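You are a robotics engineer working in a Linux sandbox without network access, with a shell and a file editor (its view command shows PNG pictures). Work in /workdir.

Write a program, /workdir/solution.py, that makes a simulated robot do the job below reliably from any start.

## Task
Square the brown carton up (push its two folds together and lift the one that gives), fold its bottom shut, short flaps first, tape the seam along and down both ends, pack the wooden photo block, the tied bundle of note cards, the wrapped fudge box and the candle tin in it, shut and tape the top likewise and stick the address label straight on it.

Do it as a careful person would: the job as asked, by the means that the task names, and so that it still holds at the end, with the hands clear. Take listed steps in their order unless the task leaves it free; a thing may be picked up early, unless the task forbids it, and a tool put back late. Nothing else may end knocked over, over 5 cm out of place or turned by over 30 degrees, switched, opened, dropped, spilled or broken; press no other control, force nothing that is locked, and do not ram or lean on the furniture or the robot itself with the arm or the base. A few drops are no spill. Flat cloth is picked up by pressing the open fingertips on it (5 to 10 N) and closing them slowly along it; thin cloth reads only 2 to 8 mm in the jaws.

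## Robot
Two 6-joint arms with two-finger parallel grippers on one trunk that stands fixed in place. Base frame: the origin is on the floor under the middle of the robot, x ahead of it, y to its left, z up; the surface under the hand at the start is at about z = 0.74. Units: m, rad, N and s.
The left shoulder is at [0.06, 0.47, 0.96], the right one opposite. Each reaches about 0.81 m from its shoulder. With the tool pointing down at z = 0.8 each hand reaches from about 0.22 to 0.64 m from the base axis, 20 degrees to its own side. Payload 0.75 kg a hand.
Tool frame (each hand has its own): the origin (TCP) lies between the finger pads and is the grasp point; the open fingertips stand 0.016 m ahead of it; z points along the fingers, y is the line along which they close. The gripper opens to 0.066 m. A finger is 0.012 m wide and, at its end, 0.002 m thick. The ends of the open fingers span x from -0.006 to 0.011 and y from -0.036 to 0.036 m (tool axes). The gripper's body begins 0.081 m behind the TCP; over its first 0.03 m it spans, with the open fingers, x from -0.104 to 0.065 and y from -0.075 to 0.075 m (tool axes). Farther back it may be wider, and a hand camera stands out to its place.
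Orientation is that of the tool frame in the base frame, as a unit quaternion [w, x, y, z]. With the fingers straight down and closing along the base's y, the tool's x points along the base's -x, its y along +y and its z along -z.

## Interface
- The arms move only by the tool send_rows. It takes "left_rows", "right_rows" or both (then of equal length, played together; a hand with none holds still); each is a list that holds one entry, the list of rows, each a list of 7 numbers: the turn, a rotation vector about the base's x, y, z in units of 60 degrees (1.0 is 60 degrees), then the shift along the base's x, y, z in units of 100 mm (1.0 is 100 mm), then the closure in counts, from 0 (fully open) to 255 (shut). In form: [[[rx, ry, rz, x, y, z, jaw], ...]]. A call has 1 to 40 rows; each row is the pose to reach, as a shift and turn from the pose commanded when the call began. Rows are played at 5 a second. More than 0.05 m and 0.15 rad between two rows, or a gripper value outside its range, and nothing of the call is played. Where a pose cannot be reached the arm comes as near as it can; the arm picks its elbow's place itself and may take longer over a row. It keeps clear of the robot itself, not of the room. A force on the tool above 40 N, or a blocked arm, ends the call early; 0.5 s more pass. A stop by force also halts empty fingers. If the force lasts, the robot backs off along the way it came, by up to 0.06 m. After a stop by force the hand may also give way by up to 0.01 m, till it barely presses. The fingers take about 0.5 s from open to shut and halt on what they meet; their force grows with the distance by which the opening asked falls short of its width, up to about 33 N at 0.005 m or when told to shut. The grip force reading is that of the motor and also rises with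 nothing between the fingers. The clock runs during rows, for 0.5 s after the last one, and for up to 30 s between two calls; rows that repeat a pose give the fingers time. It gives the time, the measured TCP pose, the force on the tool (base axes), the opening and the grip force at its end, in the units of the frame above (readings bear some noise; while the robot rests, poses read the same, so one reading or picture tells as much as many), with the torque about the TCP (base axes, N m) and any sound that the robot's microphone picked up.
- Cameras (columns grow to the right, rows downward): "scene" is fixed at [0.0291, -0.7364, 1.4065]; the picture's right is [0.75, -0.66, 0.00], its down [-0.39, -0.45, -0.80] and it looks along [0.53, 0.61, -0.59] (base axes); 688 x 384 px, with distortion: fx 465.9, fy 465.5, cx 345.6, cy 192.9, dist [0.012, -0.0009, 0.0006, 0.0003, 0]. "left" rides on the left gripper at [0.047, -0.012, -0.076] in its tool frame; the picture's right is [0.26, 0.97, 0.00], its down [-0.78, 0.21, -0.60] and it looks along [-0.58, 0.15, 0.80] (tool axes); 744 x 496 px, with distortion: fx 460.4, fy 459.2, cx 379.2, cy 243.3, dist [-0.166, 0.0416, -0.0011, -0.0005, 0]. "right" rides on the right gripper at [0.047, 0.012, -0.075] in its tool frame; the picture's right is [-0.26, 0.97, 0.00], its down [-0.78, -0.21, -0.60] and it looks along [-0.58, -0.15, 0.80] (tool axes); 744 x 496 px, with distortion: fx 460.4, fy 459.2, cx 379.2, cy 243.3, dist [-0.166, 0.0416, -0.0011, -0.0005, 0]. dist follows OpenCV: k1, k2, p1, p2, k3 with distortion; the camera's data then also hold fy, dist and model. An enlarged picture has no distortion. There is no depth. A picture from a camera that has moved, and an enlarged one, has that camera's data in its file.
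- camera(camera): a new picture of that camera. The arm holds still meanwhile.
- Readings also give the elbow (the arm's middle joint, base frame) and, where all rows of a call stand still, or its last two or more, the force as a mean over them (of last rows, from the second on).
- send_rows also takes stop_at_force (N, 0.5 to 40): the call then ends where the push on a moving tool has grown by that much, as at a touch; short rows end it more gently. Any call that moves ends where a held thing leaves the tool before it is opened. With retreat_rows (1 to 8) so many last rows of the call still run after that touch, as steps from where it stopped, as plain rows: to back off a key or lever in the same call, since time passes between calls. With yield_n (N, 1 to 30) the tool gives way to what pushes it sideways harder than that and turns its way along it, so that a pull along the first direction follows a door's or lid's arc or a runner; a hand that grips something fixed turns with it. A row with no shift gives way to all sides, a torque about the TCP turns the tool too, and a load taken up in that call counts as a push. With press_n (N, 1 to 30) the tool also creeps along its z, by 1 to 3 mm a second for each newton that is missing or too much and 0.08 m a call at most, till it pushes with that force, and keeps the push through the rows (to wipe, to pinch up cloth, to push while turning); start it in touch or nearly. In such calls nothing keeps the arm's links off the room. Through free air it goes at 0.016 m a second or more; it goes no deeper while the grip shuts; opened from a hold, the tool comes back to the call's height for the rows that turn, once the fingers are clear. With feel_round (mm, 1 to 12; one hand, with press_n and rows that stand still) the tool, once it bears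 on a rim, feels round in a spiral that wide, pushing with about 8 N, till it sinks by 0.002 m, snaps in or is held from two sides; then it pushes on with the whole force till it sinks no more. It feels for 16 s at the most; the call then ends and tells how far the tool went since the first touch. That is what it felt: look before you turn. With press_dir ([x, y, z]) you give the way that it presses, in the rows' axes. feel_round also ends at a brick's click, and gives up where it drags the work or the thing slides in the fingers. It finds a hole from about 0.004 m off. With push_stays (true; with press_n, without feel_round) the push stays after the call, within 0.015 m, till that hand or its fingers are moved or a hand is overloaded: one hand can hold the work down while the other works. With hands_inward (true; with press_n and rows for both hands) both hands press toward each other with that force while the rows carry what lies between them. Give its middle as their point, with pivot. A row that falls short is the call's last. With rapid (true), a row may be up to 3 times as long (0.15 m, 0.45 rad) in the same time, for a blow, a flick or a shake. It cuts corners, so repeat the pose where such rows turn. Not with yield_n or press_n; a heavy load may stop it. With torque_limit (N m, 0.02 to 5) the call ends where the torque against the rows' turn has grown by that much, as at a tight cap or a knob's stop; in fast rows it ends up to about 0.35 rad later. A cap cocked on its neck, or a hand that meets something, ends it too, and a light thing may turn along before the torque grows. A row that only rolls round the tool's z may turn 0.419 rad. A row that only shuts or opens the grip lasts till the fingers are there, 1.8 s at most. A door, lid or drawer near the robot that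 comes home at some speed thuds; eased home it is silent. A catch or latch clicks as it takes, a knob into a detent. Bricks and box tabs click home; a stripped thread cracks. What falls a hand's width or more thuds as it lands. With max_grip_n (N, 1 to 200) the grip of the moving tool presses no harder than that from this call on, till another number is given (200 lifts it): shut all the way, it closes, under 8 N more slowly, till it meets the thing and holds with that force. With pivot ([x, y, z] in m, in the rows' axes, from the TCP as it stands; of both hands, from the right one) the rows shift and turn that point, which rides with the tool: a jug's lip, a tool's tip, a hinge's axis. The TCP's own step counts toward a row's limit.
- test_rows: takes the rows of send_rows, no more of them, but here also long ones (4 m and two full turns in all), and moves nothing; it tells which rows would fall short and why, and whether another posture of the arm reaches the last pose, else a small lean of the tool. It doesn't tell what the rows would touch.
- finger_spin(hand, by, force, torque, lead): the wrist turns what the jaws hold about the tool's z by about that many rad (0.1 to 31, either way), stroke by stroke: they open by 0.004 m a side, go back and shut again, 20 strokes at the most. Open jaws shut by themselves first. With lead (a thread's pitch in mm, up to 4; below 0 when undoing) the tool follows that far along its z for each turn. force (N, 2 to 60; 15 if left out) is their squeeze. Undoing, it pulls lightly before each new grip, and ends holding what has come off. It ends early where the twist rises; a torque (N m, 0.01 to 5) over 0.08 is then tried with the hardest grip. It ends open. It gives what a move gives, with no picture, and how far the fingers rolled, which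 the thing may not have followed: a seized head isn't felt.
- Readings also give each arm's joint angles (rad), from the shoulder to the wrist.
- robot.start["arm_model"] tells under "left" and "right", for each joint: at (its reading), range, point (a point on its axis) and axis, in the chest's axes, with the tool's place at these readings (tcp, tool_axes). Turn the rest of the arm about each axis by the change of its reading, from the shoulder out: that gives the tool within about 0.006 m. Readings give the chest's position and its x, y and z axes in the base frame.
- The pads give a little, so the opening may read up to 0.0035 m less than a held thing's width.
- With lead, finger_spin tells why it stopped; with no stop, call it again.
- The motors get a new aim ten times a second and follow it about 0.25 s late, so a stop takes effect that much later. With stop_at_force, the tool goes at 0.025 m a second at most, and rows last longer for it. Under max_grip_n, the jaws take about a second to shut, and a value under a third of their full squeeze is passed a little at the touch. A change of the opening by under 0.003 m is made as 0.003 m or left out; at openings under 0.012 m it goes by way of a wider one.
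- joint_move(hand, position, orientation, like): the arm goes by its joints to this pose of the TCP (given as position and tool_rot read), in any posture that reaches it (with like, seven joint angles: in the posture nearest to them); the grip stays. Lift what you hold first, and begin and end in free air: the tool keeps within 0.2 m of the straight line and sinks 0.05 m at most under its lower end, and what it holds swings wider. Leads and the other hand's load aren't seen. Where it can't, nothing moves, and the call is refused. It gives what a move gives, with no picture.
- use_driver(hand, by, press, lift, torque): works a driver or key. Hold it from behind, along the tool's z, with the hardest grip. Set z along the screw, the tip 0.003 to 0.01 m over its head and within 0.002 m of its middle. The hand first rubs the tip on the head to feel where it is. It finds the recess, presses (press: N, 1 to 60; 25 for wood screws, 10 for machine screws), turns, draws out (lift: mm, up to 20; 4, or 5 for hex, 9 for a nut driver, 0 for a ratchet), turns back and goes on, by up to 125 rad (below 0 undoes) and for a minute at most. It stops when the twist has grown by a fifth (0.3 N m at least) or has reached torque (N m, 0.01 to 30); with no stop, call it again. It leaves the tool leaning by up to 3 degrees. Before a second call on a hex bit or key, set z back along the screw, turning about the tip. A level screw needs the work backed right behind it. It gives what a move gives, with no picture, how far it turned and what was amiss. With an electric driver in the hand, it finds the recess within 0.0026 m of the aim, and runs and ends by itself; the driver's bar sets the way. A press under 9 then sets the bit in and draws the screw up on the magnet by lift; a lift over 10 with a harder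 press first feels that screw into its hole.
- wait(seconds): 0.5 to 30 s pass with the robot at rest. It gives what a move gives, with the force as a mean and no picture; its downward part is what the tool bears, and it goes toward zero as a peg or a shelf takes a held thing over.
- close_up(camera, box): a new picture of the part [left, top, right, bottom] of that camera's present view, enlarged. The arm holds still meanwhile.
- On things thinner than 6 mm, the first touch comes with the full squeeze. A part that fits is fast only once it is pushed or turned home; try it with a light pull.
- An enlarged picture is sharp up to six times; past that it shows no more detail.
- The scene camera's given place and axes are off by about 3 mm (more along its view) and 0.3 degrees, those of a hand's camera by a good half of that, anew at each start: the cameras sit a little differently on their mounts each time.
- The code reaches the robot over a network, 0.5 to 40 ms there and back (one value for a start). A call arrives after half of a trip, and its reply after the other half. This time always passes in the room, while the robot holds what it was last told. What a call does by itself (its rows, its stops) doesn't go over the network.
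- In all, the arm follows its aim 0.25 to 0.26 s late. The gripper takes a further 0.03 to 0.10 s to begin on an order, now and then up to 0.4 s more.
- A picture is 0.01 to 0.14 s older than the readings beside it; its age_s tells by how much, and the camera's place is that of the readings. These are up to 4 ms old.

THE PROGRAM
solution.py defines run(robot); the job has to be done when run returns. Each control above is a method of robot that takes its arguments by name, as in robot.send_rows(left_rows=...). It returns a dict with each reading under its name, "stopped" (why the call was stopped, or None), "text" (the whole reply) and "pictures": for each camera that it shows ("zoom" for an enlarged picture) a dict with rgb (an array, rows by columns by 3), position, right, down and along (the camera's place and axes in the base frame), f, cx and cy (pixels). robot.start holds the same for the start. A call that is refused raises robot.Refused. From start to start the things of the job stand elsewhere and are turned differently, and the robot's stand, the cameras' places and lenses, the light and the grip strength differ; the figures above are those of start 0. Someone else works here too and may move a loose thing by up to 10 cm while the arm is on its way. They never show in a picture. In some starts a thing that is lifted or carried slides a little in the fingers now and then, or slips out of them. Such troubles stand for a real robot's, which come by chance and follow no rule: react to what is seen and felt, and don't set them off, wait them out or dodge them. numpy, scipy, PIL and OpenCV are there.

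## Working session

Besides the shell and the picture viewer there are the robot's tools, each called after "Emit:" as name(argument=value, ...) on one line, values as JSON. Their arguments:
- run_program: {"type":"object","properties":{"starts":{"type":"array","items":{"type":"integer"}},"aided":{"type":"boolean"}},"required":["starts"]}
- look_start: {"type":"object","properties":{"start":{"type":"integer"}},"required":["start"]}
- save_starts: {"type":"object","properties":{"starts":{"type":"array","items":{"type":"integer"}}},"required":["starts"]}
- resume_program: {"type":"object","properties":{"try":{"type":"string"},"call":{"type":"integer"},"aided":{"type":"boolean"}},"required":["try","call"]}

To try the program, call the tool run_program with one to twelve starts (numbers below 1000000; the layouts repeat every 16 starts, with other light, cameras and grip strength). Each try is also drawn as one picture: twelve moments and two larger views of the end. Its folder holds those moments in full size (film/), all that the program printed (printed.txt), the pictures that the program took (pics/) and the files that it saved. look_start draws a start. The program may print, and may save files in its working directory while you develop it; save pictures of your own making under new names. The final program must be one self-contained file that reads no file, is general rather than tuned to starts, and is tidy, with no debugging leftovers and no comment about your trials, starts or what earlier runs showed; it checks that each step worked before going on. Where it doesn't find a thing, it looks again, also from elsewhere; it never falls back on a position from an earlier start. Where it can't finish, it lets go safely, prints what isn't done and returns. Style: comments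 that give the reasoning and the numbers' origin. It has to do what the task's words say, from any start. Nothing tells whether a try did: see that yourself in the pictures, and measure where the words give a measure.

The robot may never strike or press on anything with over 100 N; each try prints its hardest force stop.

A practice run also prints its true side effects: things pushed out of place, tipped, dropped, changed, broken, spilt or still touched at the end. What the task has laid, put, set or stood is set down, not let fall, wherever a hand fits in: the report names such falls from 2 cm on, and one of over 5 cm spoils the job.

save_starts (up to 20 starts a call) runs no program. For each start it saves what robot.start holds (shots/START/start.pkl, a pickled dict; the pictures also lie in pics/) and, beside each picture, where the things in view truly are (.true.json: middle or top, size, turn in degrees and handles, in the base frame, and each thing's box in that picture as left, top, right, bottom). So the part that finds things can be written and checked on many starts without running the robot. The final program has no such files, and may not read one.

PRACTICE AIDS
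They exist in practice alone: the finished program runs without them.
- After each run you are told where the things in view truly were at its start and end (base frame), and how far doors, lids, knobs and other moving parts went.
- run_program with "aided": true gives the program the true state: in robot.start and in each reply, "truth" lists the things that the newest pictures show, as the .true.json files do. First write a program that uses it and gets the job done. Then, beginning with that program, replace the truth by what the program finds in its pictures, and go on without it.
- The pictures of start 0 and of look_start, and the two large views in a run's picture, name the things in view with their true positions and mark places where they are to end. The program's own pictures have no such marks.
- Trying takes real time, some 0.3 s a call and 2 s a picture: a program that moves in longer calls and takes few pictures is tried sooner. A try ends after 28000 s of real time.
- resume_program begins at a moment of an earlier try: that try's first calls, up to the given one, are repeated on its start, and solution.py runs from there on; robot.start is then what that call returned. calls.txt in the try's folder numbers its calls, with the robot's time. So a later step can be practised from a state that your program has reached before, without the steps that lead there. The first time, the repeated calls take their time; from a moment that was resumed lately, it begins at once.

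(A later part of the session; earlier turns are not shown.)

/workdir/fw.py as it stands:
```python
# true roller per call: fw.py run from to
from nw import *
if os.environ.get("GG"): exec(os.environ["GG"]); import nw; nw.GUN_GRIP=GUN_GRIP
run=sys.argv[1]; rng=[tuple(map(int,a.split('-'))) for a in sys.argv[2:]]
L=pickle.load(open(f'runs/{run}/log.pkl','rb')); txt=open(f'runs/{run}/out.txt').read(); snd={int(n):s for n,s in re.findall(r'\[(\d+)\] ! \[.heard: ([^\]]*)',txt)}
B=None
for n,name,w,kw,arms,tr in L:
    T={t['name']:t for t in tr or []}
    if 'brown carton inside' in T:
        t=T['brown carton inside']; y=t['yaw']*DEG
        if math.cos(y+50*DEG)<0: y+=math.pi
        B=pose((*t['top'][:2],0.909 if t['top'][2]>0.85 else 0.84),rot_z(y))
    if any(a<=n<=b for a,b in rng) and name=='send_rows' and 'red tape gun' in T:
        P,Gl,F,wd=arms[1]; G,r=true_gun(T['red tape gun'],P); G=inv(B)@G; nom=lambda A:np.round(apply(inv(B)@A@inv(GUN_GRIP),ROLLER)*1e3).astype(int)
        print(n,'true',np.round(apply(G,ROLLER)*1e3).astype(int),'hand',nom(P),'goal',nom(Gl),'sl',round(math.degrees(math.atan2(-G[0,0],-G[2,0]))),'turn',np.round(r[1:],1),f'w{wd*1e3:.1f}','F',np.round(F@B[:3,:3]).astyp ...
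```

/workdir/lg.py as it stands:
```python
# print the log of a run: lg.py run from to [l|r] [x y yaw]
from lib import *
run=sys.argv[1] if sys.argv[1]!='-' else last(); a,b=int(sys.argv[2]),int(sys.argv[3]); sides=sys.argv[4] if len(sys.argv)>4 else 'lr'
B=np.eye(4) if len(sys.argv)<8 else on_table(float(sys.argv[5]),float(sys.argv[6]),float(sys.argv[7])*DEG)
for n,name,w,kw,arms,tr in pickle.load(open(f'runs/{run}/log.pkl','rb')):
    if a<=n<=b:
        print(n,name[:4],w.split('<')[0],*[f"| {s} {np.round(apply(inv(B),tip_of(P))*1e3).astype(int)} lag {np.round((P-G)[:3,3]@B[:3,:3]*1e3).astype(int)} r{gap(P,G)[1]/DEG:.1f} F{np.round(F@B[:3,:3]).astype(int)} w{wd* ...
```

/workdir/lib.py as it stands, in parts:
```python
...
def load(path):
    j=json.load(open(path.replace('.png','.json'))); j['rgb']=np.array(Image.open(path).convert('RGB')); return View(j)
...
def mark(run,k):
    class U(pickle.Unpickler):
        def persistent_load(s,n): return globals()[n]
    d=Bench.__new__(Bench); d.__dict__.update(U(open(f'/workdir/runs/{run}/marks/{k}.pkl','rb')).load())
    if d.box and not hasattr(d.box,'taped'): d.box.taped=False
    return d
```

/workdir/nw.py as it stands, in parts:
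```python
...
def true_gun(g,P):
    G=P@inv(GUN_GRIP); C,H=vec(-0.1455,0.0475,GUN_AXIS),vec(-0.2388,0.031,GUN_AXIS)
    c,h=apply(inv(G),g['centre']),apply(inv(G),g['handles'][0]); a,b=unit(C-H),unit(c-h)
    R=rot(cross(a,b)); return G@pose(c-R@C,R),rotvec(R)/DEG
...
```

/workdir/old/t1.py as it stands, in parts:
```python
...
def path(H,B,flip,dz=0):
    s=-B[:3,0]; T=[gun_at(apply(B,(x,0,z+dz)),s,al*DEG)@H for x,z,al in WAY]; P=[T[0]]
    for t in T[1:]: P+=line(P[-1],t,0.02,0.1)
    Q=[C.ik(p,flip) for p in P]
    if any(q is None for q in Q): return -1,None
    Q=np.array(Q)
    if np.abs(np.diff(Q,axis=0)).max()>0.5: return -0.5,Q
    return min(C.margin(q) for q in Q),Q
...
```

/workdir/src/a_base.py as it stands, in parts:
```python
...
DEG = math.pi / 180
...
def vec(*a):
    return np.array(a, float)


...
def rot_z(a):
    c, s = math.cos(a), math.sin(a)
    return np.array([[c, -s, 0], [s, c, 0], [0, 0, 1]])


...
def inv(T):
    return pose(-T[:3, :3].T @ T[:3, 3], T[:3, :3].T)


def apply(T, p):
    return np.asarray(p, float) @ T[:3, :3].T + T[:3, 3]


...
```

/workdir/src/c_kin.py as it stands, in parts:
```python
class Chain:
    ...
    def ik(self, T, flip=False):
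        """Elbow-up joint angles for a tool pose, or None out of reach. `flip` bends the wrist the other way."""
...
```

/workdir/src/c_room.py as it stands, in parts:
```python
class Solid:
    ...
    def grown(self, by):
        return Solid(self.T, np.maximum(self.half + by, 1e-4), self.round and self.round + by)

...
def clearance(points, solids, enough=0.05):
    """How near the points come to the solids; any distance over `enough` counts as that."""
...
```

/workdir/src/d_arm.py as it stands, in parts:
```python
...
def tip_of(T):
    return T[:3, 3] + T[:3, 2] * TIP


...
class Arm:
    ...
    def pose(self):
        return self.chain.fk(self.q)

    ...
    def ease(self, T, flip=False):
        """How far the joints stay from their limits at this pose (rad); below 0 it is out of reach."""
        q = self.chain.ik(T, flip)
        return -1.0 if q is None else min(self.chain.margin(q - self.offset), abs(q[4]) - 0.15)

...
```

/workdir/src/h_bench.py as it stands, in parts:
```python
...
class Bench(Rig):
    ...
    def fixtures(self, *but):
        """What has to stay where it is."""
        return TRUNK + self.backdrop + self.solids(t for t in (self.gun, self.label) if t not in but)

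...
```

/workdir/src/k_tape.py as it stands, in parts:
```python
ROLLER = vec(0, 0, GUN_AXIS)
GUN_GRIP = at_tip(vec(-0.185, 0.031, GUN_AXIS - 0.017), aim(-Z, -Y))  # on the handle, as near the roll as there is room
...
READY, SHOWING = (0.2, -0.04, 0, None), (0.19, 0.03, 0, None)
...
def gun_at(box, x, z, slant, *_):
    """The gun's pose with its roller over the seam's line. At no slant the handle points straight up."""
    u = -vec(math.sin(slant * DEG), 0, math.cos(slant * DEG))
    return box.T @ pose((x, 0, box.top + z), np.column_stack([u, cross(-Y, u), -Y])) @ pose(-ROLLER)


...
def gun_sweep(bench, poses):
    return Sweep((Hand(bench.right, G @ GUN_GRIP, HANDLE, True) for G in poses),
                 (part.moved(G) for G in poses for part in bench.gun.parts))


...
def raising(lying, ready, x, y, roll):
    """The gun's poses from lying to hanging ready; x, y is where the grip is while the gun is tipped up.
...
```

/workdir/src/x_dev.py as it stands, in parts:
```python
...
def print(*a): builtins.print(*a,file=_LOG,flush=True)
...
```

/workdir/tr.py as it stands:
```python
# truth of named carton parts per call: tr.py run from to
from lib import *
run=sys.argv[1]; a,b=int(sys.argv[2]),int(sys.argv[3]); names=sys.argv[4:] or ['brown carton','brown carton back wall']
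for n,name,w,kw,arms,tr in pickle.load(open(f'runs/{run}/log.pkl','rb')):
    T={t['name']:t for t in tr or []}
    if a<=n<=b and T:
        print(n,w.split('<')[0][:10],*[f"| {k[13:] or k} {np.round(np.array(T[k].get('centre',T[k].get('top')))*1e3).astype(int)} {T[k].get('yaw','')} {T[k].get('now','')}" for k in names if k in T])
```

```bash
cd /workdir && export OMP_NUM_THREADS=1 OPENBLAS_NUM_THREADS=1; cat nw.py; n=$(grep -m1 "gun roller" runs/101_start77/out.txt | sed -E 's/\[([0-9]+)\].*/\1/'); python fw.py 101_start77 $n-$((n+30)) | awk 'NR==1 || NR>4' | cut -c1-150; grep -E "saw (tape gun|flat|address|photo)" runs/101_start73/out.txt | head -5;  grep -E "saw (tape gun|flat|address|photo)" runs/100_start57/out.txt | head -5
```

```text
# near-wall passes: true roller in the true box
from lib import *
import re
def true_gun(g,P):
    G=P@inv(GUN_GRIP); C,H=vec(-0.1455,0.0475,GUN_AXIS),vec(-0.2388,0.031,GUN_AXIS)
    c,h=apply(inv(G),g['centre']),apply(inv(G),g['handles'][0]); a,b=unit(C-H),unit(c-h)
    R=rot(cross(a,b)); return G@pose(c-R@C,R),rotvec(R)/DEG
if __name__=='__main__':
  for run in sys.argv[1:]:
    L=pickle.load(open(f'runs/{run}/log.pkl','rb')); txt=open(f'runs/{run}/out.txt').read(); rips={int(n) for n in re.findall(r'\[(\d+)\] ! \[.heard[^\n]*rip',txt)}
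    B=None; k=0; prev=''
    for n,name,w,kw,arms,tr in L:
        T={t['name']:t for t in tr or []}
        if 'brown carton inside' in T:
            t=T['brown carton inside']; y=t['yaw']*DEG
            if math.cos(y+50*DEG)<0: y+=math.pi
            B=pose((*t['top'][:2],0.909 if t['top'][2]>0.85 else 0.84),rot_z(y))
        if not w.startswith('roll_tape'): k=0
        if w.startswith('roll_tape'):
            k+=1
            if k==3 and 'red tape gun' in T:
                P,Gl,F,wd=arms[1]; G,r=true_gun(T['red tape gun'],P); G=inv(B)@G
                print(run[4:],n,'roller',np.round(apply(G,ROLLER)*1e3).astype(int),'axis',np.round(G[:3,2][::2]/DEG,1),'sl',round(math.degrees(math.atan2(-G[0,0],-G[2,0]))),'turn',np.round(r[1:],1),f'w{wd*1e3:.1f}','F',np.round(F@B[:3,:3]).astype(int),'RIP' if rips&set(range(n-2,n+3)) else 'later' if rips&set(range(n,n+8)) else '--')
322 true [204  -3 -46] hand [205 -13 -40] goal [209 -11 -39] sl 1 turn [ 1.9 -0.1] w21.8 F [ 0  0 -2] box [373 -75] 
326 true [138  -3 -58] hand [146 -11 -56] goal [146 -10 -53] sl 45 turn [ 1.3 -0.5] w21.8 F [-3 -3 -2] box [374 -77] 
327 true [117  -2 -64] hand [120 -11 -54] goal [121  -9 -53] sl 47 turn [1.5 2.1] w22.1 F [ 7  1 -2] box [374 -77] 
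328 true [117  -1 -69] hand [115 -10 -49] goal [120  -9 -47] sl 48 turn [1.3 5.6] w22.8 F [ 2 -4 -2] box [374 -77] 
329 true [117  -2 -48] hand [112 -10 -23] goal [116  -9 -18] sl 49 turn [1.3 7.3] w23.4 F [ 8  4 -9] box [374 -77] rip'
330 true [117  -3 -25] hand [112 -10   2] goal [113  -9   9] sl 48 turn [1.  8.2] w23.4 F [  7   1 -10] box [374 -77] 
331 true [121   0  13] hand [123 -10  23] goal [123  -9  27] sl 28 turn [2.1 1.4] w21.8 F [ 2  0 -8] box [374 -77] 
332 true [92 -1  9] hand [ 92 -10  20] goal [94 -9 24] sl 19 turn [2.  1.6] w21.8 F [ 2  4 -6] box [374 -77] 
333 true [92 -3  6] hand [99 -5 12] goal [94 -9 11] sl 20 turn [-0.3 -0.6] w21.8 F [3 2 8] box [374 -77] 
334 true [91 -3  7] hand [99 -5 12] goal [94 -8 12] sl 21 turn [-0.5 -1.3] w21.8 F [2 1 3] box [373 -78] 
335 true [63 -6  6] hand [69 -7 14] goal [65 -7 13] sl 11 turn [-0.4 -1. ] w21.8 F [3 4 1] box [373 -78] 
336 true [33 -7  7] hand [39 -8 15] goal [37 -7 14] sl 4 turn [-0.4 -1.2] w21.8 F [ 3 -2 -2] box [373 -78] 
337 true [33 -5  7] hand [38 -8 15] goal [36 -8 14] sl 4 turn [ 0.1 -0.8] w21.8 F [ 1 -2 -1] box [374 -78] 
338 true [32 -7  7] hand [38 -8 15] goal [36 -8 14] sl 4 turn [-0.4 -1.3] w21.8 F [ 1 -1 -2] box [374 -78] 
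339 true [32 -7  7] hand [37 -8 15] goal [36 -8 14] sl 4 turn [-0.4 -1.3] w21.8 F [ 0 -1 -2] box [374 -78] 
340 true [32 -4  6] hand [36 -6 15] goal [34 -5 14] sl 3 turn [-0.2 -0.4] w21.8 F [ 0 -2 -2] box [373 -81] 
341 true [-1 -3  8] hand [ 0 -3 17] goal [-6 -4 16] sl -12 turn [-0.7 -0.4] w21.8 F [ 3 -3  3] box [373 -81] 
342 true [-39  -4   9] hand [-44  -1  17] goal [-47  -4  18] sl -31 turn [-1.2  0.4] w21.8 F [ 4 -3  3] box [373 -81] 
343 true [-83  -3  13] hand [-92  -2  15] goal [-93  -3  19] sl -56 turn [-0.8  1.7] w21.8 F [ 4 -2  1] box [373 -81] 
344 true [-117   -6   11] hand [-124   -3   16] goal [-123   -3   18] sl -60 turn [-1.4  0.2] w21.8 F [ 5 -3 -3] box [373 -81] 
345 true [-117   -5  -24] hand [-123   -2  -19] goal [-123   -3  -16] sl -61 turn [-1.4  0. ] w21.8 F [ 1  1 -2] box [373 -81] 
346 true [-108   -7  -23] hand [-112   -3  -15] goal [-116   -3  -16] sl -64 turn [-1.3 -1.2] w21.8 F [-6 -1 -2] box [374 -82] 
347 true [-109   -5  -24] hand [-113   -3  -14] goal [-115   -3  -16] sl -64 turn [-0.9 -2. ] w21.8 F [-11   3  -6] box [375 -83] 
348 true [-110   -5  -36] hand [-112   -3  -25] goal [-113   -3  -30] sl -63 turn [-1.2 -2.2] w21.8 F [-6  1  0] box [375 -83] 
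349 true [-107   -5  -56] hand [-109   -2  -44] goal [-112   -3  -45] sl -59 turn [-1.4 -2.7] w22.1 F [-10   3  -5] box [375 -83] 
350 true [-110   -4  -63] hand [-101   -2  -44] goal [-109   -3  -44] sl -46 turn [-1.1 -5.8] w22.8 F [-9  4 -6] box [375 -83] 
351 true [-110   -4  -63] hand [-94  -3 -40] goal [-102   -3  -39] sl -40 turn [-1.  -8.1] w23.4 F [-9  4 -6] box [375 -83] snap'
352 true [-159   -6  -69] hand [-140   -4  -49] goal [-140   -3  -46] sl -30 turn [-1.1 -7.8] w23.4 F [ 5 -4 -3] box [375 -83] 
[55]   saw photo block [  0.357   0.097 -86.36 ] sup 0.92 col 0.45 err [5.5 2.9] 0.6 @find<find_things<survey
[55]   saw flat carton [  0.459  -0.167 -88.343] sup 0.57 col 0.96 @find<find_things<survey
[55]   saw tape gun [ 0.599 -0.442 16.457] sup 0.89 col 2.75 err [ 7.2 -3. ] -0.5 @find<find_things<survey
[55]   saw address label [ 0.603  0.125 17.416] sup 0.97 col 1.19 err [5.  3.1] 0.4 @find<find_things<survey
[114]   saw photo block [  0.357   0.097 -86.49 ] sup 0.90 col 0.28 err [4.7 2.5] 0.5 @confirm<pick_up<move_ware
[55]   saw photo block [  0.358   0.096 -86.323] sup 0.92 col 0.46 err [6.2 3.1] 0.7 @find<find_things<survey
[55]   saw flat carton [  0.458  -0.167 -88.548] sup 0.58 col 0.96 @find<find_things<survey
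[55]   saw tape gun [ 0.599 -0.442 16.654] sup 0.91 col 2.73 err [ 6.5 -2.9] -0.3 @find<find_things<survey
[55]   saw address label [ 0.603  0.124 17.229] sup 0.95 col 0.99 err [5.3 2.3] 0.2 @find<find_things<survey
[113]   saw photo block [  0.357   0.096 -86.52 ] sup 0.90 col 0.26 err [4.9 3. ] 0.5 @confirm<pick_up<move_ware
```

```bash
cd /workdir && export OMP_NUM_THREADS=1 OPENBLAS_NUM_THREADS=1; python - <<'E'
from nw import *
for run,a,b in (('101_start73',243,264),('101_start73',300,316)):
  for n,name,w,kw,arms,tr in pickle.load(open(f'runs/{run}/log.pkl','rb')):
    T={t['name']:t for t in tr or []}
    if a<=n<=b and name=='send_rows':
        P,Gl,F,wd=arms[1]
        t=T.get('red tape gun')
        print(n,w[:28],np.round(tip_of(P)*1e3).astype(int),'lag',np.round((P-Gl)[:3,3]*1e3).astype(int),f'w{wd*1e3:.1f}',t and (np.round(np.array(t['centre'])*1e3).astype(int),t['yaw'],np.round(true_gun(t,P)[1],3)))
E
```

```text
244 grip_handle<take_gun<tape_on [ 501 -471 1324] lag [-1 -1  2] w65.5 None
246 grip_handle<take_gun<tape_on [ 414 -468  822] lag [ 1 -2  0] w65.5 (array([ 439, -436,  769]), 17.0, array([ 0.314, -1.774, -0.271]))
247 settle<grip_handle<take_gun [ 410 -466  819] lag [-3  0 -3] w65.5 (array([ 439, -436,  769]), 17.0, array([ 0.315, -1.779,  0.413]))
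248 settle<grip_handle<take_gun [ 412 -465  822] lag [-1  1  0] w65.5 (array([ 439, -436,  769]), 17.0, array([ 0.229, -1.295,  0.674]))
249 grip_handle<take_gun<tape_on [ 410 -465  752] lag [-3  1  0] w65.5 (array([ 439, -436,  769]), 17.0, array([ 0.266, -1.501, -0.07 ]))
250 grip_handle<take_gun<tape_on [ 409 -465  751] lag [-4  1 -2] w22.9 (array([ 439, -436,  769]), 17.0, array([ 0.316, -1.786, -0.086]))
251 move_gun<take_gun<tape_once [ 411 -466  751] lag [-2  1 -1] w22.6 (array([ 439, -433,  770]), 21.0, array([ 0.288, -1.63 , -1.043]))
252 move_gun<take_gun<tape_once [ 422 -494  917] lag [-1  0  0] w21.8 (array([ 389, -461,  883]), 97.0, array([ 0.033, -0.184, -0.511]))
253 move_gun<take_gun<tape_once [ 535 -163 1051] lag [ 0  1 -2] w21.8 (array([ 527, -189, 1003]), 45.0, array([-0.598,  3.381,  0.248]))
254 view<see_box<lay_tape [ 536 -162 1052] lag [ 1  1 -2] w21.8 (array([ 529, -188, 1004]), 43.0, array([-0.836,  4.728,  0.527]))
255 view<see_box<lay_tape [ 536 -162 1052] lag [ 1  1 -2] w21.8 (array([ 529, -188, 1004]), 43.0, array([-0.731,  4.133,  0.087]))
257 view<see_box<lay_tape [ 536 -162 1052] lag [ 1  1 -2] w21.8 (array([ 529, -188, 1004]), 43.0, array([-0.731,  4.133,  0.087]))
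259 see_gun<see_gun<lay_tape [ 531 -155 1121] lag [ 3  0 -3] w21.8 (array([ 524, -182, 1074]), 45.0, array([-0.772,  4.364,  0.806]))
260 view<see_gun<see_gun [ 531 -155 1122] lag [ 2  0 -2] w21.8 (array([ 524, -181, 1075]), 44.0, array([-0.761,  4.303,  0.712]))
262 view<see_gun<see_gun [ 532 -155 1123] lag [ 3  1 -1] w21.8 (array([ 524, -181, 1076]), 44.0, array([-0.748,  4.231,  0.678]))
264 see_gun<see_gun<lay_tape [ 526 -172 1054] lag [-1  1 -3] w21.8 (array([ 518, -198, 1006]), 47.0, array([-0.656,  3.712,  0.424]))
300 roll_tape<lay_tape<tape_once [ 261  142 1127] lag [  0   3 -11] w22.9 (array([ 261,  109, 1077]), -43.0, array([-0.248,  1.405, -4.486]))
301 lay_tape<tape_once<tape_seam [ 261  141 1129] lag [  0   2 -10] w22.9 (array([ 261,  109, 1078]), -42.0, array([-0.307,  1.738, -4.975]))
302 park<lay_tape<tape_once [ 262  141 1130] lag [ 0  2 -9] w22.6 (array([ 262,  109, 1079]), -41.0, array([-0.375,  2.12 , -4.386]))
303 park<lay_tape<tape_once [ 262  141 1130] lag [ 0  2 -8] w22.6 (array([ 262,  109, 1079]), -41.0, array([-0.376,  2.124, -4.386]))
304 roll_tape<lay_tape<tape_once [ 367   19 1182] lag [ 2  2 -5] w21.8 (array([ 360,   -6, 1125]), 60.0, array([-0.439,  2.48 , -0.513]))
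305 return_gun<empty_hands<tape_ [ 535 -163 1051] lag [ 0  0 -5] w21.8 (array([ 526, -189,  995]), 65.0, array([-0.482,  2.725, -0.312]))
306 move_gun<return_gun<empty_ha [ 431 -482  934] lag [2 0 3] w21.8 (array([ 395, -453,  888]), 103.0, array([-0.626,  3.54 , -0.168]))
307 move_gun<return_gun<empty_ha [ 411 -469  753] lag [-1  1  1] w22.2 (array([ 440, -427,  770]), 30.0, array([ 0.359, -2.032,  0.385]))
308 move_gun<return_gun<empty_ha [ 410 -468  752] lag [-1 -1  0] w22.6 (array([ 447, -436,  770]), 17.0, array([ 0.162, -0.914,  0.399]))
309 release<return_gun<empty_han [ 410 -467  751] lag [-1  0 -1] w65.9 (array([ 448, -437,  769]), 17.0, array([ 0.242, -1.371,  0.167]))
310 return_gun<empty_hands<tape_ [ 412 -467  832] lag [1 0 0] w65.9 (array([ 448, -437,  769]), 17.0, array([ 0.206, -1.166,  0.237]))
311 park<return_gun<empty_hands [ 462 -471 1467] lag [-1 -1  2] w65.9 None
313 park<return_gun<empty_hands [ 270 -582 1046] lag [ 0 -2  2] w65.9 (array([ 448, -437,  769]), 17.0, array([ -0.066,   0.371, -16.218]))
314 view<see_box<check_tape [ 355 -175 1111] lag [ 73 -76 -12] w65.9 None
315 view<see_box<check_tape [ 280  -93 1118] lag [ 0  1 -6] w65.9 None
```

```bash
cd /workdir && export OMP_NUM_THREADS=1 OPENBLAS_NUM_THREADS=1; cat > lat.py <<'E'
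from nw import *
rows=[]
for run in sys.argv[1:]:
    run=os.path.basename(run)
    L=pickle.load(open(f'runs/{run}/log.pkl','rb')); txt=open(f'runs/{run}/out.txt').read()
    offs={int(n):[float(v) for v in s.split()] for n,s in re.findall(r'\[(\d+)\]   gun roller off \[([^\]]*)\]',txt)}
    snd={int(n):s for n,s in re.findall(r'\[(\d+)\] ! \[.heard: ([^\]]*)',txt)}
    B=None; cur=None
    for n,name,w,kw,arms,tr in L:
        T={t['name']:t for t in tr or []}
        if 'brown carton inside' in T:
            t=T['brown carton inside']; y=t['yaw']*DEG
            if math.cos(y+50*DEG)<0: y+=math.pi
            B=pose((*t['top'][:2],0.909 if t['top'][2]>0.85 else 0.84),rot_z(y))
        if n in offs: cur=dict(run=run,n=n,off=offs[n],s=[],snap=[]); rows.append(cur)
        if cur and w.startswith('roll_tape') and 'red tape gun' in T and n<cur['n']+45:
            P,Gl,F,wd=arms[1]; G,r=true_gun(T['red tape gun'],P); G=inv(B)@G
            cur['s'].append((*(apply(G,ROLLER)*1e3),r[1],G[2,2]/DEG))
            if 'snap' in snd.get(n,''): cur['snap'].append(len(cur['s'])-1)
for c in rows:
    s=np.array(c['s'])
    if len(s)<20: print(c['run'][:3],c['run'][9:],c['n'],c['off'],'short',np.round(s[2,1:3])); continue
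    k=1 if s[8,0]>0 and s[12,0]>70 else 0
    idx=[2,6,7,10,12,13,16,18]
    print(c['run'][:3],c['run'][9:],c['n'],f"off {c['off'][2]:6.1f}",'y',np.round(s[idx,1]).astype(int),'turn',np.round(s[idx,3],0).astype(int),'z',np.round(s[[2,16,19],2]).astype(int),'snap',c['snap'])
E
python lat.py runs/100_* runs/101_* | sort -k5 -n
```

```text
101 73 522 off  -33.6 y [ -3  -2  -2  -5  -6  -7 -10 -12] turn [10 10  8  9  9  8  7  6] z [-80 -35 -60] snap [21]
101 73 1295 off  -15.8 y [  6  10   8   0 -12 -10  -7  -6] turn [ 5  6  3  3 -1 -1 -1 -1] z [-80 -29 -61] snap [3, 15, 21]
101 73 350 off  -14.9 y [ -5  -1   1  -2 -14 -14 -12 -10] turn [5 5 3 4 0 0 0 0] z [-78 -33 -64] snap [7, 22]
101 73 264 off  -12.6 y [ -7  -1  -2 -10 -19 -18 -12  -6] turn [ 3  4  3  0 -2 -2 -1 -1] z [-78 -45 -65] snap [7, 17, 26]
101 73 964 off  -12.6 y [  0   0   0 -10 -21 -23 -16 -16] turn [ 5  5  3  2 -2 -2 -2 -1] z [-79 -35 -64] snap [4, 14, 20]
101 73 1200 off  -12.4 y [ -3  -1   1 -11 -23 -22 -20 -21] turn [ 5  5  3  2 -2 -2 -2 -2] z [-79 -32 -61] snap [3, 17, 20]
101 73 1120 off  -11.2 y [ -3  -3  -3  -7 -19 -20 -11 -13] turn [ 4  4  3  2 -1 -2 -1 -1] z [-82 -36 -56] snap [7, 17, 20]
101 73 1042 off  -11.0 y [ -4  -2  -2 -13 -19 -20 -16 -16] turn [ 4  4  2  1 -2 -2 -1 -1] z [-78 -45 -63] snap [3, 15, 20]
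100 57 382 [-1.6, -6.5, -4.2] short [ -6. -88.]
100 53 747 off   -6.3 y [ -2   1  -1  -4  -8  -9  -7 -12] turn [ 2  4  2  2  1  1  0 -1] z [-65  -9 -48] snap [1, 3, 20, 22]
101 77 322 off   -6.1 y [-1 -1 -3 -7 -4 -3 -7 -5] turn [ 1  2  0  0 -1 -1 -1 -1] z [-69 -23 -56] snap [21]
100 60 1020 off   -5.3 y [  2   3   0  -4  -4 -10  -8  -9] turn [ 1  2  0 -1 -2 -3 -4 -5] z [-69  -9 -10] snap [3]
101 77 765 off   -5.3 y [ -5  -3  -1  -4  -7 -10  -8  -7] turn [ 0  1  0  0 -1 -1 -1 -1] z [-65 -23 -58] snap [1, 3, 19, 21]
100 51 306 off   -4.9 y [  1   1  -3  -9  -9 -12 -11 -11] turn [ 2  2  0 -1 -2 -2 -3 -3] z [-62 -12 -48] snap [21]
101 73 476 [-1.3, -4.3, -11.4] short [ -2. -78.]
100 60 911 off   -4.1 y [  1  -3  -5  -9 -13 -16 -18 -18] turn [ 1  1  0  0 -2 -2 -3 -5] z [-70  -9 -11] snap [3]
101 71 261 off   -4.1 y [ 0 -3 -3 -5 -3 -4 -6 -6] turn [ 0  0 -1 -1 -1  0 -1 -1] z [-67 -18 -50] snap [22]
101 72 246 off   -4.0 y [-1  4  3 -2  0 -4 -4 -2] turn [ 1  1  0  0 -1 -2 -2 -2] z [-73 -21 -56] snap [21]
100 60 295 off   -3.9 y [ 1 -1 -3 -7 -4 -7 -6 -6] turn [ 2  2  0  0 -2 -2 -3 -4] z [-64  -9 -48] snap [22]
100 60 722 off   -3.9 y [ -3  -4  -9 -11 -11 -15 -13 -14] turn [ 1  1 -1 -1 -2 -3 -3 -5] z [-65  -9 -11] snap [3]
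101 73 430 [-0.8, -3.6, -21.1] short [ -4. -83.]
101 76 339 off   -3.6 y [ -3  -2  -7 -10  -9 -10  -9 -11] turn [ 1  2 -1 -1 -2 -2 -2 -3] z [-66 -20 -47] snap [22]
100 60 817 off   -3.4 y [ -3  -4  -5  -6  -8 -12  -9  -9] turn [ 0  0 -1 -1 -2 -2 -2 -3] z [-69  -9 -11] snap [3]
101 72 693 off   -3.0 y [ -4  -2  -2  -8  -7  -8  -7 -10] turn [ 0  1 -1 -1 -1 -2 -2 -2] z [-77 -21 -64] snap [3, 19, 21]
101 76 811 off   -3.0 y [ -1  -3  -5  -7  -7  -8 -11 -10] turn [ 0  0 -1 -1 -2 -2 -3 -3] z [-63 -20 -46] snap [3, 20, 22]
100 52 269 off   -2.8 y [-4 -5 -2 -5 -2 -2 -3 -3] turn [-1 -1 -1 -1 -1  0 -1 -1] z [-65 -10 -45] snap [22]
100 52 697 off   -2.8 y [-1 -1  0 -3  1  1 -1  0] turn [ 0  0  0 -1 -1 -1 -1 -2] z [-60  -9 -46] snap [3, 20, 22]
100 57 253 off   -2.8 y [-6 -8 -7 -4  5  0 13 12] turn [ 0  0 -1 -2  2  1  1  1] z [-64  13  16] snap [15]
100 60 1114 off   -2.7 y [  2   2  -2  -1  -5  -8  -8 -10] turn [ 0  1 -1 -1 -2 -2 -3 -5] z [-65  -8 -10] snap [3]
101 75 283 off   -2.6 y [ 0  2 -5 -3 -7 -6 -9 -6] turn [ 2  2  0 -1 -2 -2 -2 -1] z [-71 -24 -57] snap [21]
100 58 689 off   -1.7 y [ 0  3  3 -2 -5 -5 -4 -6] turn [ 1  2  0  0 -1 -2 -2 -2] z [-75 -13 -60] snap [3, 19, 21]
101 71 691 off   -1.4 y [-4 -5 -6 -8 -5 -7 -8 -8] turn [-2 -1 -3 -2 -2 -2 -2 -2] z [-66 -17 -47] snap [3, 20, 22]
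100 55 666 off   -1.1 y [-5 -6 -5 -8 -6 -8 -8 -8] turn [-1 -1 -2 -3 -2 -3 -3 -4] z [-65  -9  -9] snap [3]
100 58 274 off   -1.1 y [ 2  4  0 -2 -4 -6 -5 -4] turn [ 1  1  0  0 -2 -2 -2 -2] z [-71 -11 -55] snap [21]
100 48 687 off   -0.5 y [ 1  4  0 -2 -3 -4 -7 -7] turn [ 0  1  0  0  1  0 -1 -1] z [-61 -11 -51] snap [1, 3, 19, 21]
100 55 762 off   -0.4 y [-3  3  1 -1 -2 -5 -5 -3] turn [-2  0 -1 -1  0 -1 -1 -1] z [-68 -12 -49] snap [3, 20, 22]
101 79 280 off   -0.3 y [ 5  5  4  0 -1 -6 -5 -2] turn [ 2  3  0  1 -1 -2 -1 -1] z [-74 -24 -56] snap [22]
101 78 754 off   -0.1 y [ 0 -1 -2 -3 -5 -8 -6 -7] turn [ 0  0 -1 -1 -1 -1 -2 -2] z [-62 -18 -46] snap [3, 20, 22]
100 50 255 off    0.3 y [-2  4  2 -3 -9 -9 -3 -2] turn [ 1  2  1  0 -2 -2 -1  0] z [-76 -25 -64] snap [21]
100 48 235 off    0.5 y [ -1  -1  -1  -4  -6  -8  -8 -11] turn [ 0  0 -1 -1 -1 -2 -2 -3] z [-60 -13 -54] snap [21]
100 55 266 off    0.7 y [-2 -2 -2 -5 -5 -4 -5 -8] turn [-1 -1 -3 -2 -2 -2 -2 -5] z [-65  -9 -11] snap [22]
101 79 734 off    1.7 y [-3 -4 -4 -3 -2 -2 -4 -2] turn [ 0  0 -1 -1 -1 -1 -1 -1] z [-65 -24 -56] snap [1, 3, 19, 21]
100 50 677 off    2.0 y [ 1  3  5  1 -3 -6  1  3] turn [ 1  1  1  1 -2 -2 -1  0] z [-74 -26 -59] snap [3, 21]
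100 53 651 off    2.1 y [-5 -4 -4 -5 -7 -9 -8 -9] turn [-1 -1 -2 -1 -2 -2 -3 -5] z [-68  -9 -10] snap [3]
101 75 760 off    2.3 y [-2  0  1 -2  3  2  0  2] turn [-4 -4 -5 -5 -5 -5 -6 -5] z [-75 -23 -61] snap [3, 19, 21]
100 49 1120 off    2.4 y [-8 -6 -7 -6 -2 -5 -2 -6] turn [-2  0 -1 -2 -2 -2 -2 -3] z [-62 -11 -48] snap [1, 3, 20, 22]
101 64 251 off    2.7 y [3 8 6 2 3 1 4 6] turn [ 1  2  0  0 -1 -1 -1 -1] z [-72 -26 -65] snap [21]
101 64 706 off    2.7 y [ 4  3  4  4 -2 -2 -1  1] turn [ 0  1 -1  0 -2 -1 -2 -1] z [-76 -19 -61] snap [3, 19, 21]
101 65 309 off    2.8 y [-3 -1 -4 -3 -3 -8 -6 -8] turn [-1  0 -1 -1 -1 -1 -1 -2] z [-58 -25 -52] snap [22]
101 69 269 off    2.8 y [-3 -2  0 -3 -2 -4 -6 -5] turn [-1  0  0 -1 -1  0 -1 -1] z [-66 -21 -48] snap [22]
100 53 243 off    2.9 y [ 1  2 -1 -2  5  0  2  1] turn [-1  0 -2 -1 -1 -1 -1 -2] z [-66 -14 -46] snap [22]
101 67 325 off    3.4 y [1 1 3 2 2 1 2 5] turn [-3 -3 -5 -3 -3 -3 -3 -3] z [-78 -26 -62] snap [21]
101 78 276 off    4.1 y [ 0  1  0 -2  0 -2 -2 -2] turn [-1  0  0 -1 -1 -2 -2 -2] z [-59 -23 -53] snap [22]
100 49 272 off    4.6 y [-1 -1 -3 -4 -2 -6 -6 -8] turn [ 0  0 -1 -1 -1 -2 -2 -3] z [-57  -9 -49] snap [22]
100 49 1025 off    4.7 y [-9 -5 -8 -4 -1 -1 -2 -2] turn [-1  0 -1 -1 -2 -2 -3 -4] z [-61  -9  -9] snap [1, 3]
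100 49 913 off    5.4 y [ -6  -6  -7  -9  -7 -12 -14 -15] turn [-2 -1 -2 -2 -2 -3 -4 -5] z [-61  -9  -9] snap [3]
101 65 743 off    5.6 y [-1  0 -2 -2  0 -5 -4 -7] turn [-1  0 -1 -1 -1 -2 -2 -2] z [-58 -21 -50] snap [2, 3, 19, 22]
100 49 722 off    5.9 y [-2 -2 -6 -6 -3 -3 -4 -4] turn [-2 -1 -2 -2 -2 -2 -3 -4] z [-60  -9 -10] snap [1, 3]
100 49 818 off    6.9 y [ -7  -7  -5  -9  -5  -8  -9 -10] turn [-2 -1 -1 -2 -2 -2 -3 -5] z [-60  -9 -10] snap [1, 3]
```

```bash
cd /workdir && export OMP_NUM_THREADS=1 OPENBLAS_NUM_THREADS=1; awk -F'[][]' '($2>=618 && $2<=640) || /work/' runs/101_start69/out.txt | cut -c1-200; python lg.py 101_start69 624 636 r; python tr.py 101_start69 624 640 "candle tin" "brown carton inside"; grep -E "left the tool|slipped" runs/10[01]_*/out.txt runs/090*/out.txt | grep -v RETRY | sed -E 's/stopped in row//; s/; the commanded.*@/ @/' | cut -c6-150
```

```text
    {'flat': [0.37, -0.12, -90.0, -75.0], 'work': [0.375, -0.08, -50.0], 'turn': [0.39, -0.1, -90.0], 'pack': [0.39, -0.27, -50.0]} 0.24000000000000005 0.35200000000000026
[191]   saw fudge box [ 0.359  0.245 61.407] sup 0.89 col 0.83 err [ 2.4 -0.9] -0.6 @see_wares<bring_to_work<steps
[191]   saw photo block [ 0.451  0.312 90.53 ] sup 0.90 col 0.53 err [ 1.8 -2.2] -0.5 @see_wares<bring_to_work<steps
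[191]   saw candle tin [0.549 0.279 0.   ] sup 0.81 col 0.51 err [ 4.4 -3.2] 88.0 @see_wares<bring_to_work<steps
[191]   saw note cards [ 0.291  0.312 90.128] sup 0.86 col 0.86 err [ 2.7 -1. ] -0.9 @see_wares<bring_to_work<steps
   bring_to_work done, cpu 5
[625]   saw box [ 0.392 -0.27 ] [-51.  92.   0.  -3. -62. -58.] sup 0.76 err [ 1.2 -3.3] -0.1 | bb=90 bt=-61 fb=90 ft=-61 lb=90 lw=88 rb=90 @find<see_box<pack
[629]   saw candle tin [ 0.305 -0.046  0.   ] sup 0.89 col 0.86 err [1.4 0.7] 87.0 @confirm<pick_up<pack
[632]   right holds candle tin w=0.051
[634] ! ['heard: thud, thud', 'stopped in row 6 (right hand): the held thing left the tool; the commanded pose is now the measured one'] @ pack<pack_all
[634] RETRY: a move ended early: stopped in row 6 (right hand): the held thing left the tool; the commanded pose is now the measured one
[639]   NOT candle tin [ 0.221 -0.063  0.   ] sup 0.48 col 0.09 err [-82.9  83.1] -27.0 @find<seek<find_fallen
624 send view | r [ 295 -370 1060] lag [1 2 0] r0.4 F[ 0 -1  0] w66
625 came view | r [ 295 -370 1060] lag [1 2 0] r0.4 F[ 0 -1  0] w66
626 send park | r [ 295 -369 1059] lag [ 0  2 -1] r0.2 F[ 1 -1  1] w66
627 send pick_up | r [292 -95 907] lag [-1  1  0] r0.2 F[-3 -5 -1] w66
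628 send pick_up | r [305 -74 866] lag [-1  1 -1] r0.6 F[-3 -6  0] w66
629 came pick_up | r [305 -74 866] lag [-1  1 -1] r0.6 F[-3 -6  0] w66
630 send pick_up | r [305 -46 791] lag [0 0 0] r0.4 F[-4 -6  1] w66
631 send pick_up | r [304 -47 760] lag [-1  0 -1] r0.2 F[ 0 -1  2] w66
632 send pick_up | r [304 -48 759] lag [-2 -1 -2] r0.4 F[0 1 4] w51
633 send pick_up | r [304 -46 788] lag [-1  1 -3] r0.7 F[ 0 -1 -3] w51
634 send pack | r [301 -50 919] lag [  8  18 -72] r0.5 F[-1 -1 -1] w31
635 join jump | r [301 -50 920] lag [0 0 0] r0.2 F[-1 -1  1] w18
636 join jump | r [301 -49 941] lag [ 0  0 -2] r0.3 F[3 6 0] w0
624 view | candle tin [304 -47 757] 93.0  | inside [ 391 -267  748] -51.0 
625 view | candle tin [304 -47 757] 93.0  | inside [ 391 -267  748] -51.0 
626 park | candle tin [304 -47 757] 93.0  | inside [ 391 -267  748] -51.0 
627 pick_up | candle tin [304 -47 757] 93.0  | inside [ 391 -267  748] -51.0 
628 pick_up | candle tin [304 -47 757] 93.0  | inside [ 391 -267  748] -51.0 
629 pick_up | candle tin [304 -47 757] 93.0  | inside [ 391 -267  748] -51.0 
630 pick_up | candle tin [304 -47 757] 93.0  | inside [ 391 -267  748] -51.0 
631 pick_up | candle tin [304 -47 757] 93.0  | inside [ 391 -267  748] -51.0 
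632 pick_up | candle tin [303 -47 757] 93.0  | inside [ 391 -267  748] -51.0 
633 pick_up | candle tin [304 -45 787] 93.0  | inside [ 391 -267  748] -51.0 
634 pack | candle tin [ 304 -146   17] 27.0  | inside [ 391 -267  748] -51.0 
635 jump | candle tin [ 304 -146   17] 27.0  | inside [ 391 -267  748] -51.0 
636 jump | candle tin [ 304 -146   17] 27.0  | inside [ 391 -267  748] -51.0 
637 view | candle tin [ 304 -146   17] 27.0  | inside [ 391 -267  748] -51.0 
638 view | candle tin [ 304 -146   17] 27.0  | inside [ 391 -267  748] -51.0 
639 view | candle tin [ 304 -146   17] 27.0  | inside [ 391 -267  748] -51.0 
640 view | candle tin [ 304 -146   17] 27.0  | inside [ 391 -267  748] -51.0 
100_start48/out.txt:[273] ! [' 19 (right hand): the held thing left the tool @ move_gun<return_gun
100_start48/out.txt:[576] ! [' 3 (right hand): the held thing left the tool @ pick_up<pack
100_start48/out.txt:[577] ! ['stopped (right hand): the held thing left the tool @ jump<regain
100_start53/out.txt:[782] ! [' 24 (right hand): the held thing left the tool @ move_gun<return_gun
100_start55/out.txt:[104] ! [' 12 (left hand): the held thing left the tool @ move_ware<move_aside
100_start62/out.txt:[104] ! [' 1 (left hand): the held thing left the tool @ move_ware<move_aside
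101_start67/out.txt:[89] ! [' 3 (left hand): the held thing left the tool @ pick_up<move_ware
101_start69/out.txt:[91] ! [' 1 (left hand): the held thing left the tool @ move_ware<move_aside
101_start69/out.txt:[307] ! [' 24 (right hand): the held thing left the tool @ move_gun<return_gun
101_start69/out.txt:[634] ! ['heard: thud, thud', ' 6 (right hand): the held thing left the tool @ pack<pack_all
101_start79/out.txt:[319] ! [' 23 (right hand): the held thing left the tool @ move_gun<return_gun
090_start39/out.txt:[904] ! [' 23 (right hand): the held thing left the tool @ move_gun<return_gun
090_start44/out.txt:[136] ! [' 7 (left hand): the held thing left the tool @ move_ware<move_aside
090_start46/out.txt:[105] ! [' 3 (left hand): the held thing left the tool @ pick_up<move_ware
```

```bash
cd /workdir && export OMP_NUM_THREADS=1 OPENBLAS_NUM_THREADS=1; python - <<'E'
from nw import *
for run,c in (('101_start69',307),('101_start79',319),('100_start53',782),('100_start48',273),('090_start39',904),('101_start77',0)):
  print(run)
  L=pickle.load(open(f'runs/{run}/log.pkl','rb'))
  if not c: c=[n for n,_,w,*_ in L if w.startswith('move_gun<return')][0]
  for n,name,w,kw,arms,tr in L:
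    T={t['name']:t for t in tr or []}
    if c-2<=n<=c+1:
        P,Gl,F,wd=arms[1]
        t=T.get('red tape gun')
        if t: G,r=true_gun(t,P); slide=(inv(G)@P)[:3,3]-GUN_GRIP[:3,3]
        print(' ',n,w[:22],np.round(tip_of(P)*1e3).astype(int),'lag',np.round((P-Gl)[:3,3]*1e3).astype(int),f'w{wd*1e3:.1f}',np.round(F).astype(int),t and (np.round(np.array(t['centre'])*1e3).astype(int),t['yaw'],np.round(r,1),np.round(slide*1e3)))
E
grep -E "^ *30[5-9]" runs/101_start69/calls.txt | cut -c1-200
```

```text
101_start69
  305 roll_tape<lay_tape<tap [ 377  -58 1181] lag [ 1  0 -3] w21.8 [ 2  6 -3] (array([ 375,  -85, 1134]), 123.0, array([-0.1,  0.5, -0.9]), array([-7., -3., -3.]))
  306 return_gun<empty_hands [ 541 -244 1052] lag [ 0 -2 -2] w21.8 [ 1  1 -2] (array([ 539, -269, 1003]), 110.0, array([-0.2,  1.1, -0.8]), array([-9., -2., -1.]))
  307 move_gun<return_gun<em [ 428 -485  933] lag [0 0 3] w0.0 [0 0 0] (array([ 494, -521,  769]), 110.0, array([  8.8, -49.6,  11.2]), array([ 65., 104., 168.]))
  308 jump<regain<empty_hand [ 428 -485  933] lag [0 0 0] w0.0 [ 0 -1  0] (array([ 494, -521,  769]), 110.0, array([  8.8, -49.6,  11.2]), array([ 65., 104., 168.]))
101_start79
  317 return_gun<empty_hands [ 532 -249 1052] lag [ 1 -1 -3] w21.7 [ 1  0 -1] (array([ 532, -273,  994]), 85.0, array([-0.2,  1.2, -0.4]), array([-18.,  -2.,   1.]))
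  318 move_gun<return_gun<em [ 432 -485  937] lag [4 1 7] w21.0 [-4 -2  5] (array([ 463, -351,  834]), 59.0, array([  1.8, -10. , -28.7]), array([-123.,   -3.,  -23.]))
  319 move_gun<return_gun<em [ 418 -494  760] lag [0 2 8] w0.0 [1 0 1] (array([ 527, -350,  769]), 58.0, array([ 1.2, -6.9, 32.2]), array([-139.,   28.,   10.]))
  320 jump<regain<empty_hand [ 416 -494  759] lag [-2  0 -1] w0.0 [-3  0  0] (array([ 527, -350,  769]), 58.0, array([ 1.2, -6.9, 32.4]), array([-140.,   30.,    9.]))
100_start53
  780 roll_tape<lay_tape<tap [ 370  -69 1116] lag [ 0  0 -3] w21.8 [ 2  5 -6] (array([ 368,  -98, 1066]), 152.0, array([-0.1,  0.6, -0.7]), array([-10.,  -3.,  -5.]))
  781 return_gun<empty_hands [ 551 -246  986] lag [ 1 -2 -4] w21.8 [-5 -1 -2] (array([ 549, -271,  934]), 133.0, array([-0.1,  0.6, -0.5]), array([-12.,  -1.,  -3.]))
  782 move_gun<return_gun<em [ 430 -487  933] lag [1 0 2] w0.0 [0 1 0] (array([ 526, -564,  769]), 89.0, array([  9.1, -51.2,  -9.4]), array([ 90., 114., 189.]))
  783 jump<regain<empty_hand [ 430 -487  933] lag [0 0 0] w0.0 [0 0 0] (array([ 526, -564,  769]), 89.0, array([  9.1, -51.2,  -9.4]), array([ 90., 114., 189.]))
100_start48
  271 return_gun<empty_hands [ 517 -263 1052] lag [ 0 -1 -3] w21.6 [ 0  1 -2] (array([ 515, -285,  994]), 47.0, array([-0.6,  3.6,  0.3]), array([-19.,   1.,  -2.]))
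  272 move_gun<return_gun<em [ 391 -575  934] lag [ 2 -3  4] w21.6 [-5 -1  4] (array([ 364, -541,  887]), 102.0, array([-0.4,  2. , -0.1]), array([-20.,  -1.,  -2.]))
  273 move_gun<return_gun<em [ 407 -591  787] lag [-24  13  34] w0.0 [-2  0  1] (array([ 433, -548,  769]), 64.0, array([  1.9, -10.8,  15.6]), array([-8., 21., 35.]))
  274 jump<regain<empty_hand [ 407 -591  787] lag [0 0 0] w0.0 [-2  0  1] (array([ 433, -548,  769]), 64.0, array([  1.9, -10.8,  15.6]), array([-8., 21., 35.]))
090_start39
  902 roll_tape<lay_tape<tap [ 373  -64 1110] lag [ 0  1 -3] w22.0 [ 2  6 -5] (array([ 364,  -85, 1062]), -177.0, array([ 0.3, -1.7, -0.8]), array([-9.,  5., -2.]))
  903 return_gun<tape_once<t [ 532 -251  983] lag [-1  0  0] w22.0 [ 0  0 -2] (array([ 523, -270,  934]), 177.0, array([ 0.3, -1.5, -0.8]), array([-9.,  7., -1.]))
  904 move_gun<return_gun<ta [ 438 -468  942] lag [ 8 16 16] w0.0 [2 1 0] (array([ 516, -472,  769]), 88.0, array([  9. , -50.9, -18.8]), array([  7.,  79., 186.]))
101_start77
  357 roll_tape<lay_tape<tap [ 373  -61 1181] lag [ 0  1 -4] w21.8 [ 3  6 -4] (array([ 371,  -80, 1129]), 102.0, array([-0.3,  1.5, -1. ]), array([-12.,   2.,   2.]))
  358 return_gun<empty_hands [ 538 -245 1051] lag [ 1 -1 -4] w21.8 [ 1  2 -2] (array([ 538, -264, 1002]), 98.0, array([-0.3,  1.4, -0.5]), array([-10.,   1.,   4.]))
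  359 move_gun<return_gun<em [ 390 -484  929] lag [0 1 0] w21.8 [-3 -3 -3] (array([ 369, -451,  891]), 102.0, array([-0.3,  1.7, -1.1]), array([-10.,   4.,  -3.]))
  360 move_gun<return_gun<em [ 405 -513  754] lag [-1  2  2] w21.8 [-1  1  9] (array([ 449, -473,  772]), 24.0, array([ 0.3, -1.4,  0. ]), array([-17.,   0.,  -3.]))
305 768.1 s send_rows
306 771.2 s send_rows
307 777.1 s send_rows
308 778.0 s joint_move
309 778.8 s joint_move
```

```bash
cd /workdir && export OMP_NUM_THREADS=1 OPENBLAS_NUM_THREADS=1; awk -F'[][]' '($2>=725 && $2<=750)' runs/101_start67/out.txt | cut -c1-200; python - <<'E'
from lib import *
d=mark('101_start67',13); print(d.front,d.edge,d.backdrop[1].T[:3,3],d.gun.place,d.box.place)
arm=d.right; ready=gun_at(d.box,*READY)
solids = [solid.grown(-0.005) for solid in d.fixtures(d.gun)] + d.box.solids
for gx in (0.652,0.66,0.67,0.68):
    d.gun.place=vec(gx,-0.748,0)
    for opt in ((0.42,-0.57,3),(0.42,-0.52,5),(0.42,-0.57,7.5),(0.38,-0.57,10)):
        poses=raising(d.gun.T,ready,*opt); first=arm.chain.ik(poses[0]@GUN_GRIP,True)
        sw=gun_sweep(d,poses[:8]+poses[8::3])
        e=[round(h.arm.ease(h.T,h.flip),2) for h in sw.hands]
        print(gx,opt,np.round(first,2),min(e),int(np.argmin(e)),min(e)>0 and [round(clearance(sw.points,[s],0.05),3) for s in solids[:6]])
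E
```

```text
[738]   saw box [ 0.355 -0.103] [-46.  89.  89.  91.  47.  46.] sup 0.95 err [ 0.5 -0.7] 0.5 | bb=90 bt=47 fb=90 ft=46 lb=90 lt=88 lw=90 rb=90 rt=89 @find<see_box<fold_long_flaps
[739] spy  [  0.355  -0.102 -47.   ] bb=90 bt=47 fb=90 ft=46 lb=90 lt=88 lw=90 rb=90 rt=89
[743]   NOT tape gun [ 0.649 -0.749 -0.302] sup 0.46 col 1.50 err [-24.3  -3.5] -0.3 @confirm<take_gun<tape_once
[743]   saw tape gun [ 0.67  -0.748 -0.036] sup 0.89 col 2.56 err [-3.1 -2.5] -0.0 @find<confirm<take_gun
[743] RETRY: the tape gun keeps moving
[745]   saw tape gun [ 0.67  -0.748  0.009] sup 0.92 col 2.53 err [-3.3 -2.3] 0.0 @confirm<take_gun<tape_once
[745] FAILED NoRoom('there is no room or reach for raising the tape gun') ['tape_seam:2445', 'attempt:1501', 'tape_once:2437', 'take_gun:2274', 'plan_raising:2256', 'choose:1278']
0.24200000000000005 0.15200000000000008 [ 0.945 -0.35   0.84 ] [ 0.6522 -0.7539 -0.0093] [ 0.3555 -0.1027 -0.811 ]
0.652 (0.42, -0.57, 3) [-0.53  0.69  1.56  3.08 -0.87 -0.49] -0.06 0 False
0.652 (0.42, -0.52, 5) [-0.51  0.68  1.58  3.04 -0.85 -0.45] -0.02 1 False
0.652 (0.42, -0.57, 7.5) [-0.5   0.67  1.6   2.98 -0.82 -0.39] 0.04 0 [0.05, 0.05, np.float64(-0.003), np.float64(0.035), 0.05, 0.05]
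0.652 (0.38, -0.57, 10) [-0.48  0.66  1.62  2.92 -0.79 -0.33] 0.1 0 [0.05, 0.05, np.float64(0.004), np.float64(0.035), 0.05, 0.05]
0.66 (0.42, -0.57, 3) [-0.52  0.7   1.52  3.08 -0.89 -0.48] -0.06 0 False
0.66 (0.42, -0.52, 5) [-0.51  0.7   1.54  3.04 -0.87 -0.44] -0.02 1 False
0.66 (0.42, -0.57, 7.5) [-0.49  0.69  1.56  2.99 -0.84 -0.39] 0.04 0 [0.05, 0.05, np.float64(-0.006), np.float64(0.027), 0.05, 0.05]
0.66 (0.38, -0.57, 10) [-0.47  0.68  1.58  2.93 -0.81 -0.33] 0.1 0 [0.05, 0.05, np.float64(0.001), np.float64(0.027), 0.05, 0.05]
0.67 (0.42, -0.57, 3) [-0.51  0.73  1.47  3.08 -0.91 -0.47] -0.06 0 False
0.67 (0.42, -0.52, 5) [-0.5   0.72  1.49  3.04 -0.89 -0.43] -0.02 0 False
0.67 (0.42, -0.57, 7.5) [-0.48  0.71  1.51  2.99 -0.86 -0.38] 0.03 1 [0.05, 0.05, np.float64(-0.01), np.float64(0.017), 0.05, 0.05]
0.67 (0.38, -0.57, 10) [-0.46  0.7   1.54  2.93 -0.84 -0.33] 0.09 1 [0.05, 0.05, np.float64(-0.003), np.float64(0.017), 0.05, 0.05]
0.68 (0.42, -0.57, 3) [-0.5   0.75  1.42  3.08 -0.94 -0.47] -0.06 0 False
0.68 (0.42, -0.52, 5) [-0.49  0.74  1.44  3.04 -0.92 -0.43] -0.02 0 False
0.68 (0.42, -0.57, 7.5) [-0.47  0.74  1.47  2.99 -0.89 -0.38] 0.03 1 [0.05, 0.05, np.float64(-0.011), np.float64(0.007), 0.05, 0.05]
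0.68 (0.38, -0.57, 10) [-0.45  0.73  1.49  2.93 -0.86 -0.32] 0.09 0 [0.05, 0.05, np.float64(-0.007), np.float64(0.007), 0.05, 0.05]
```

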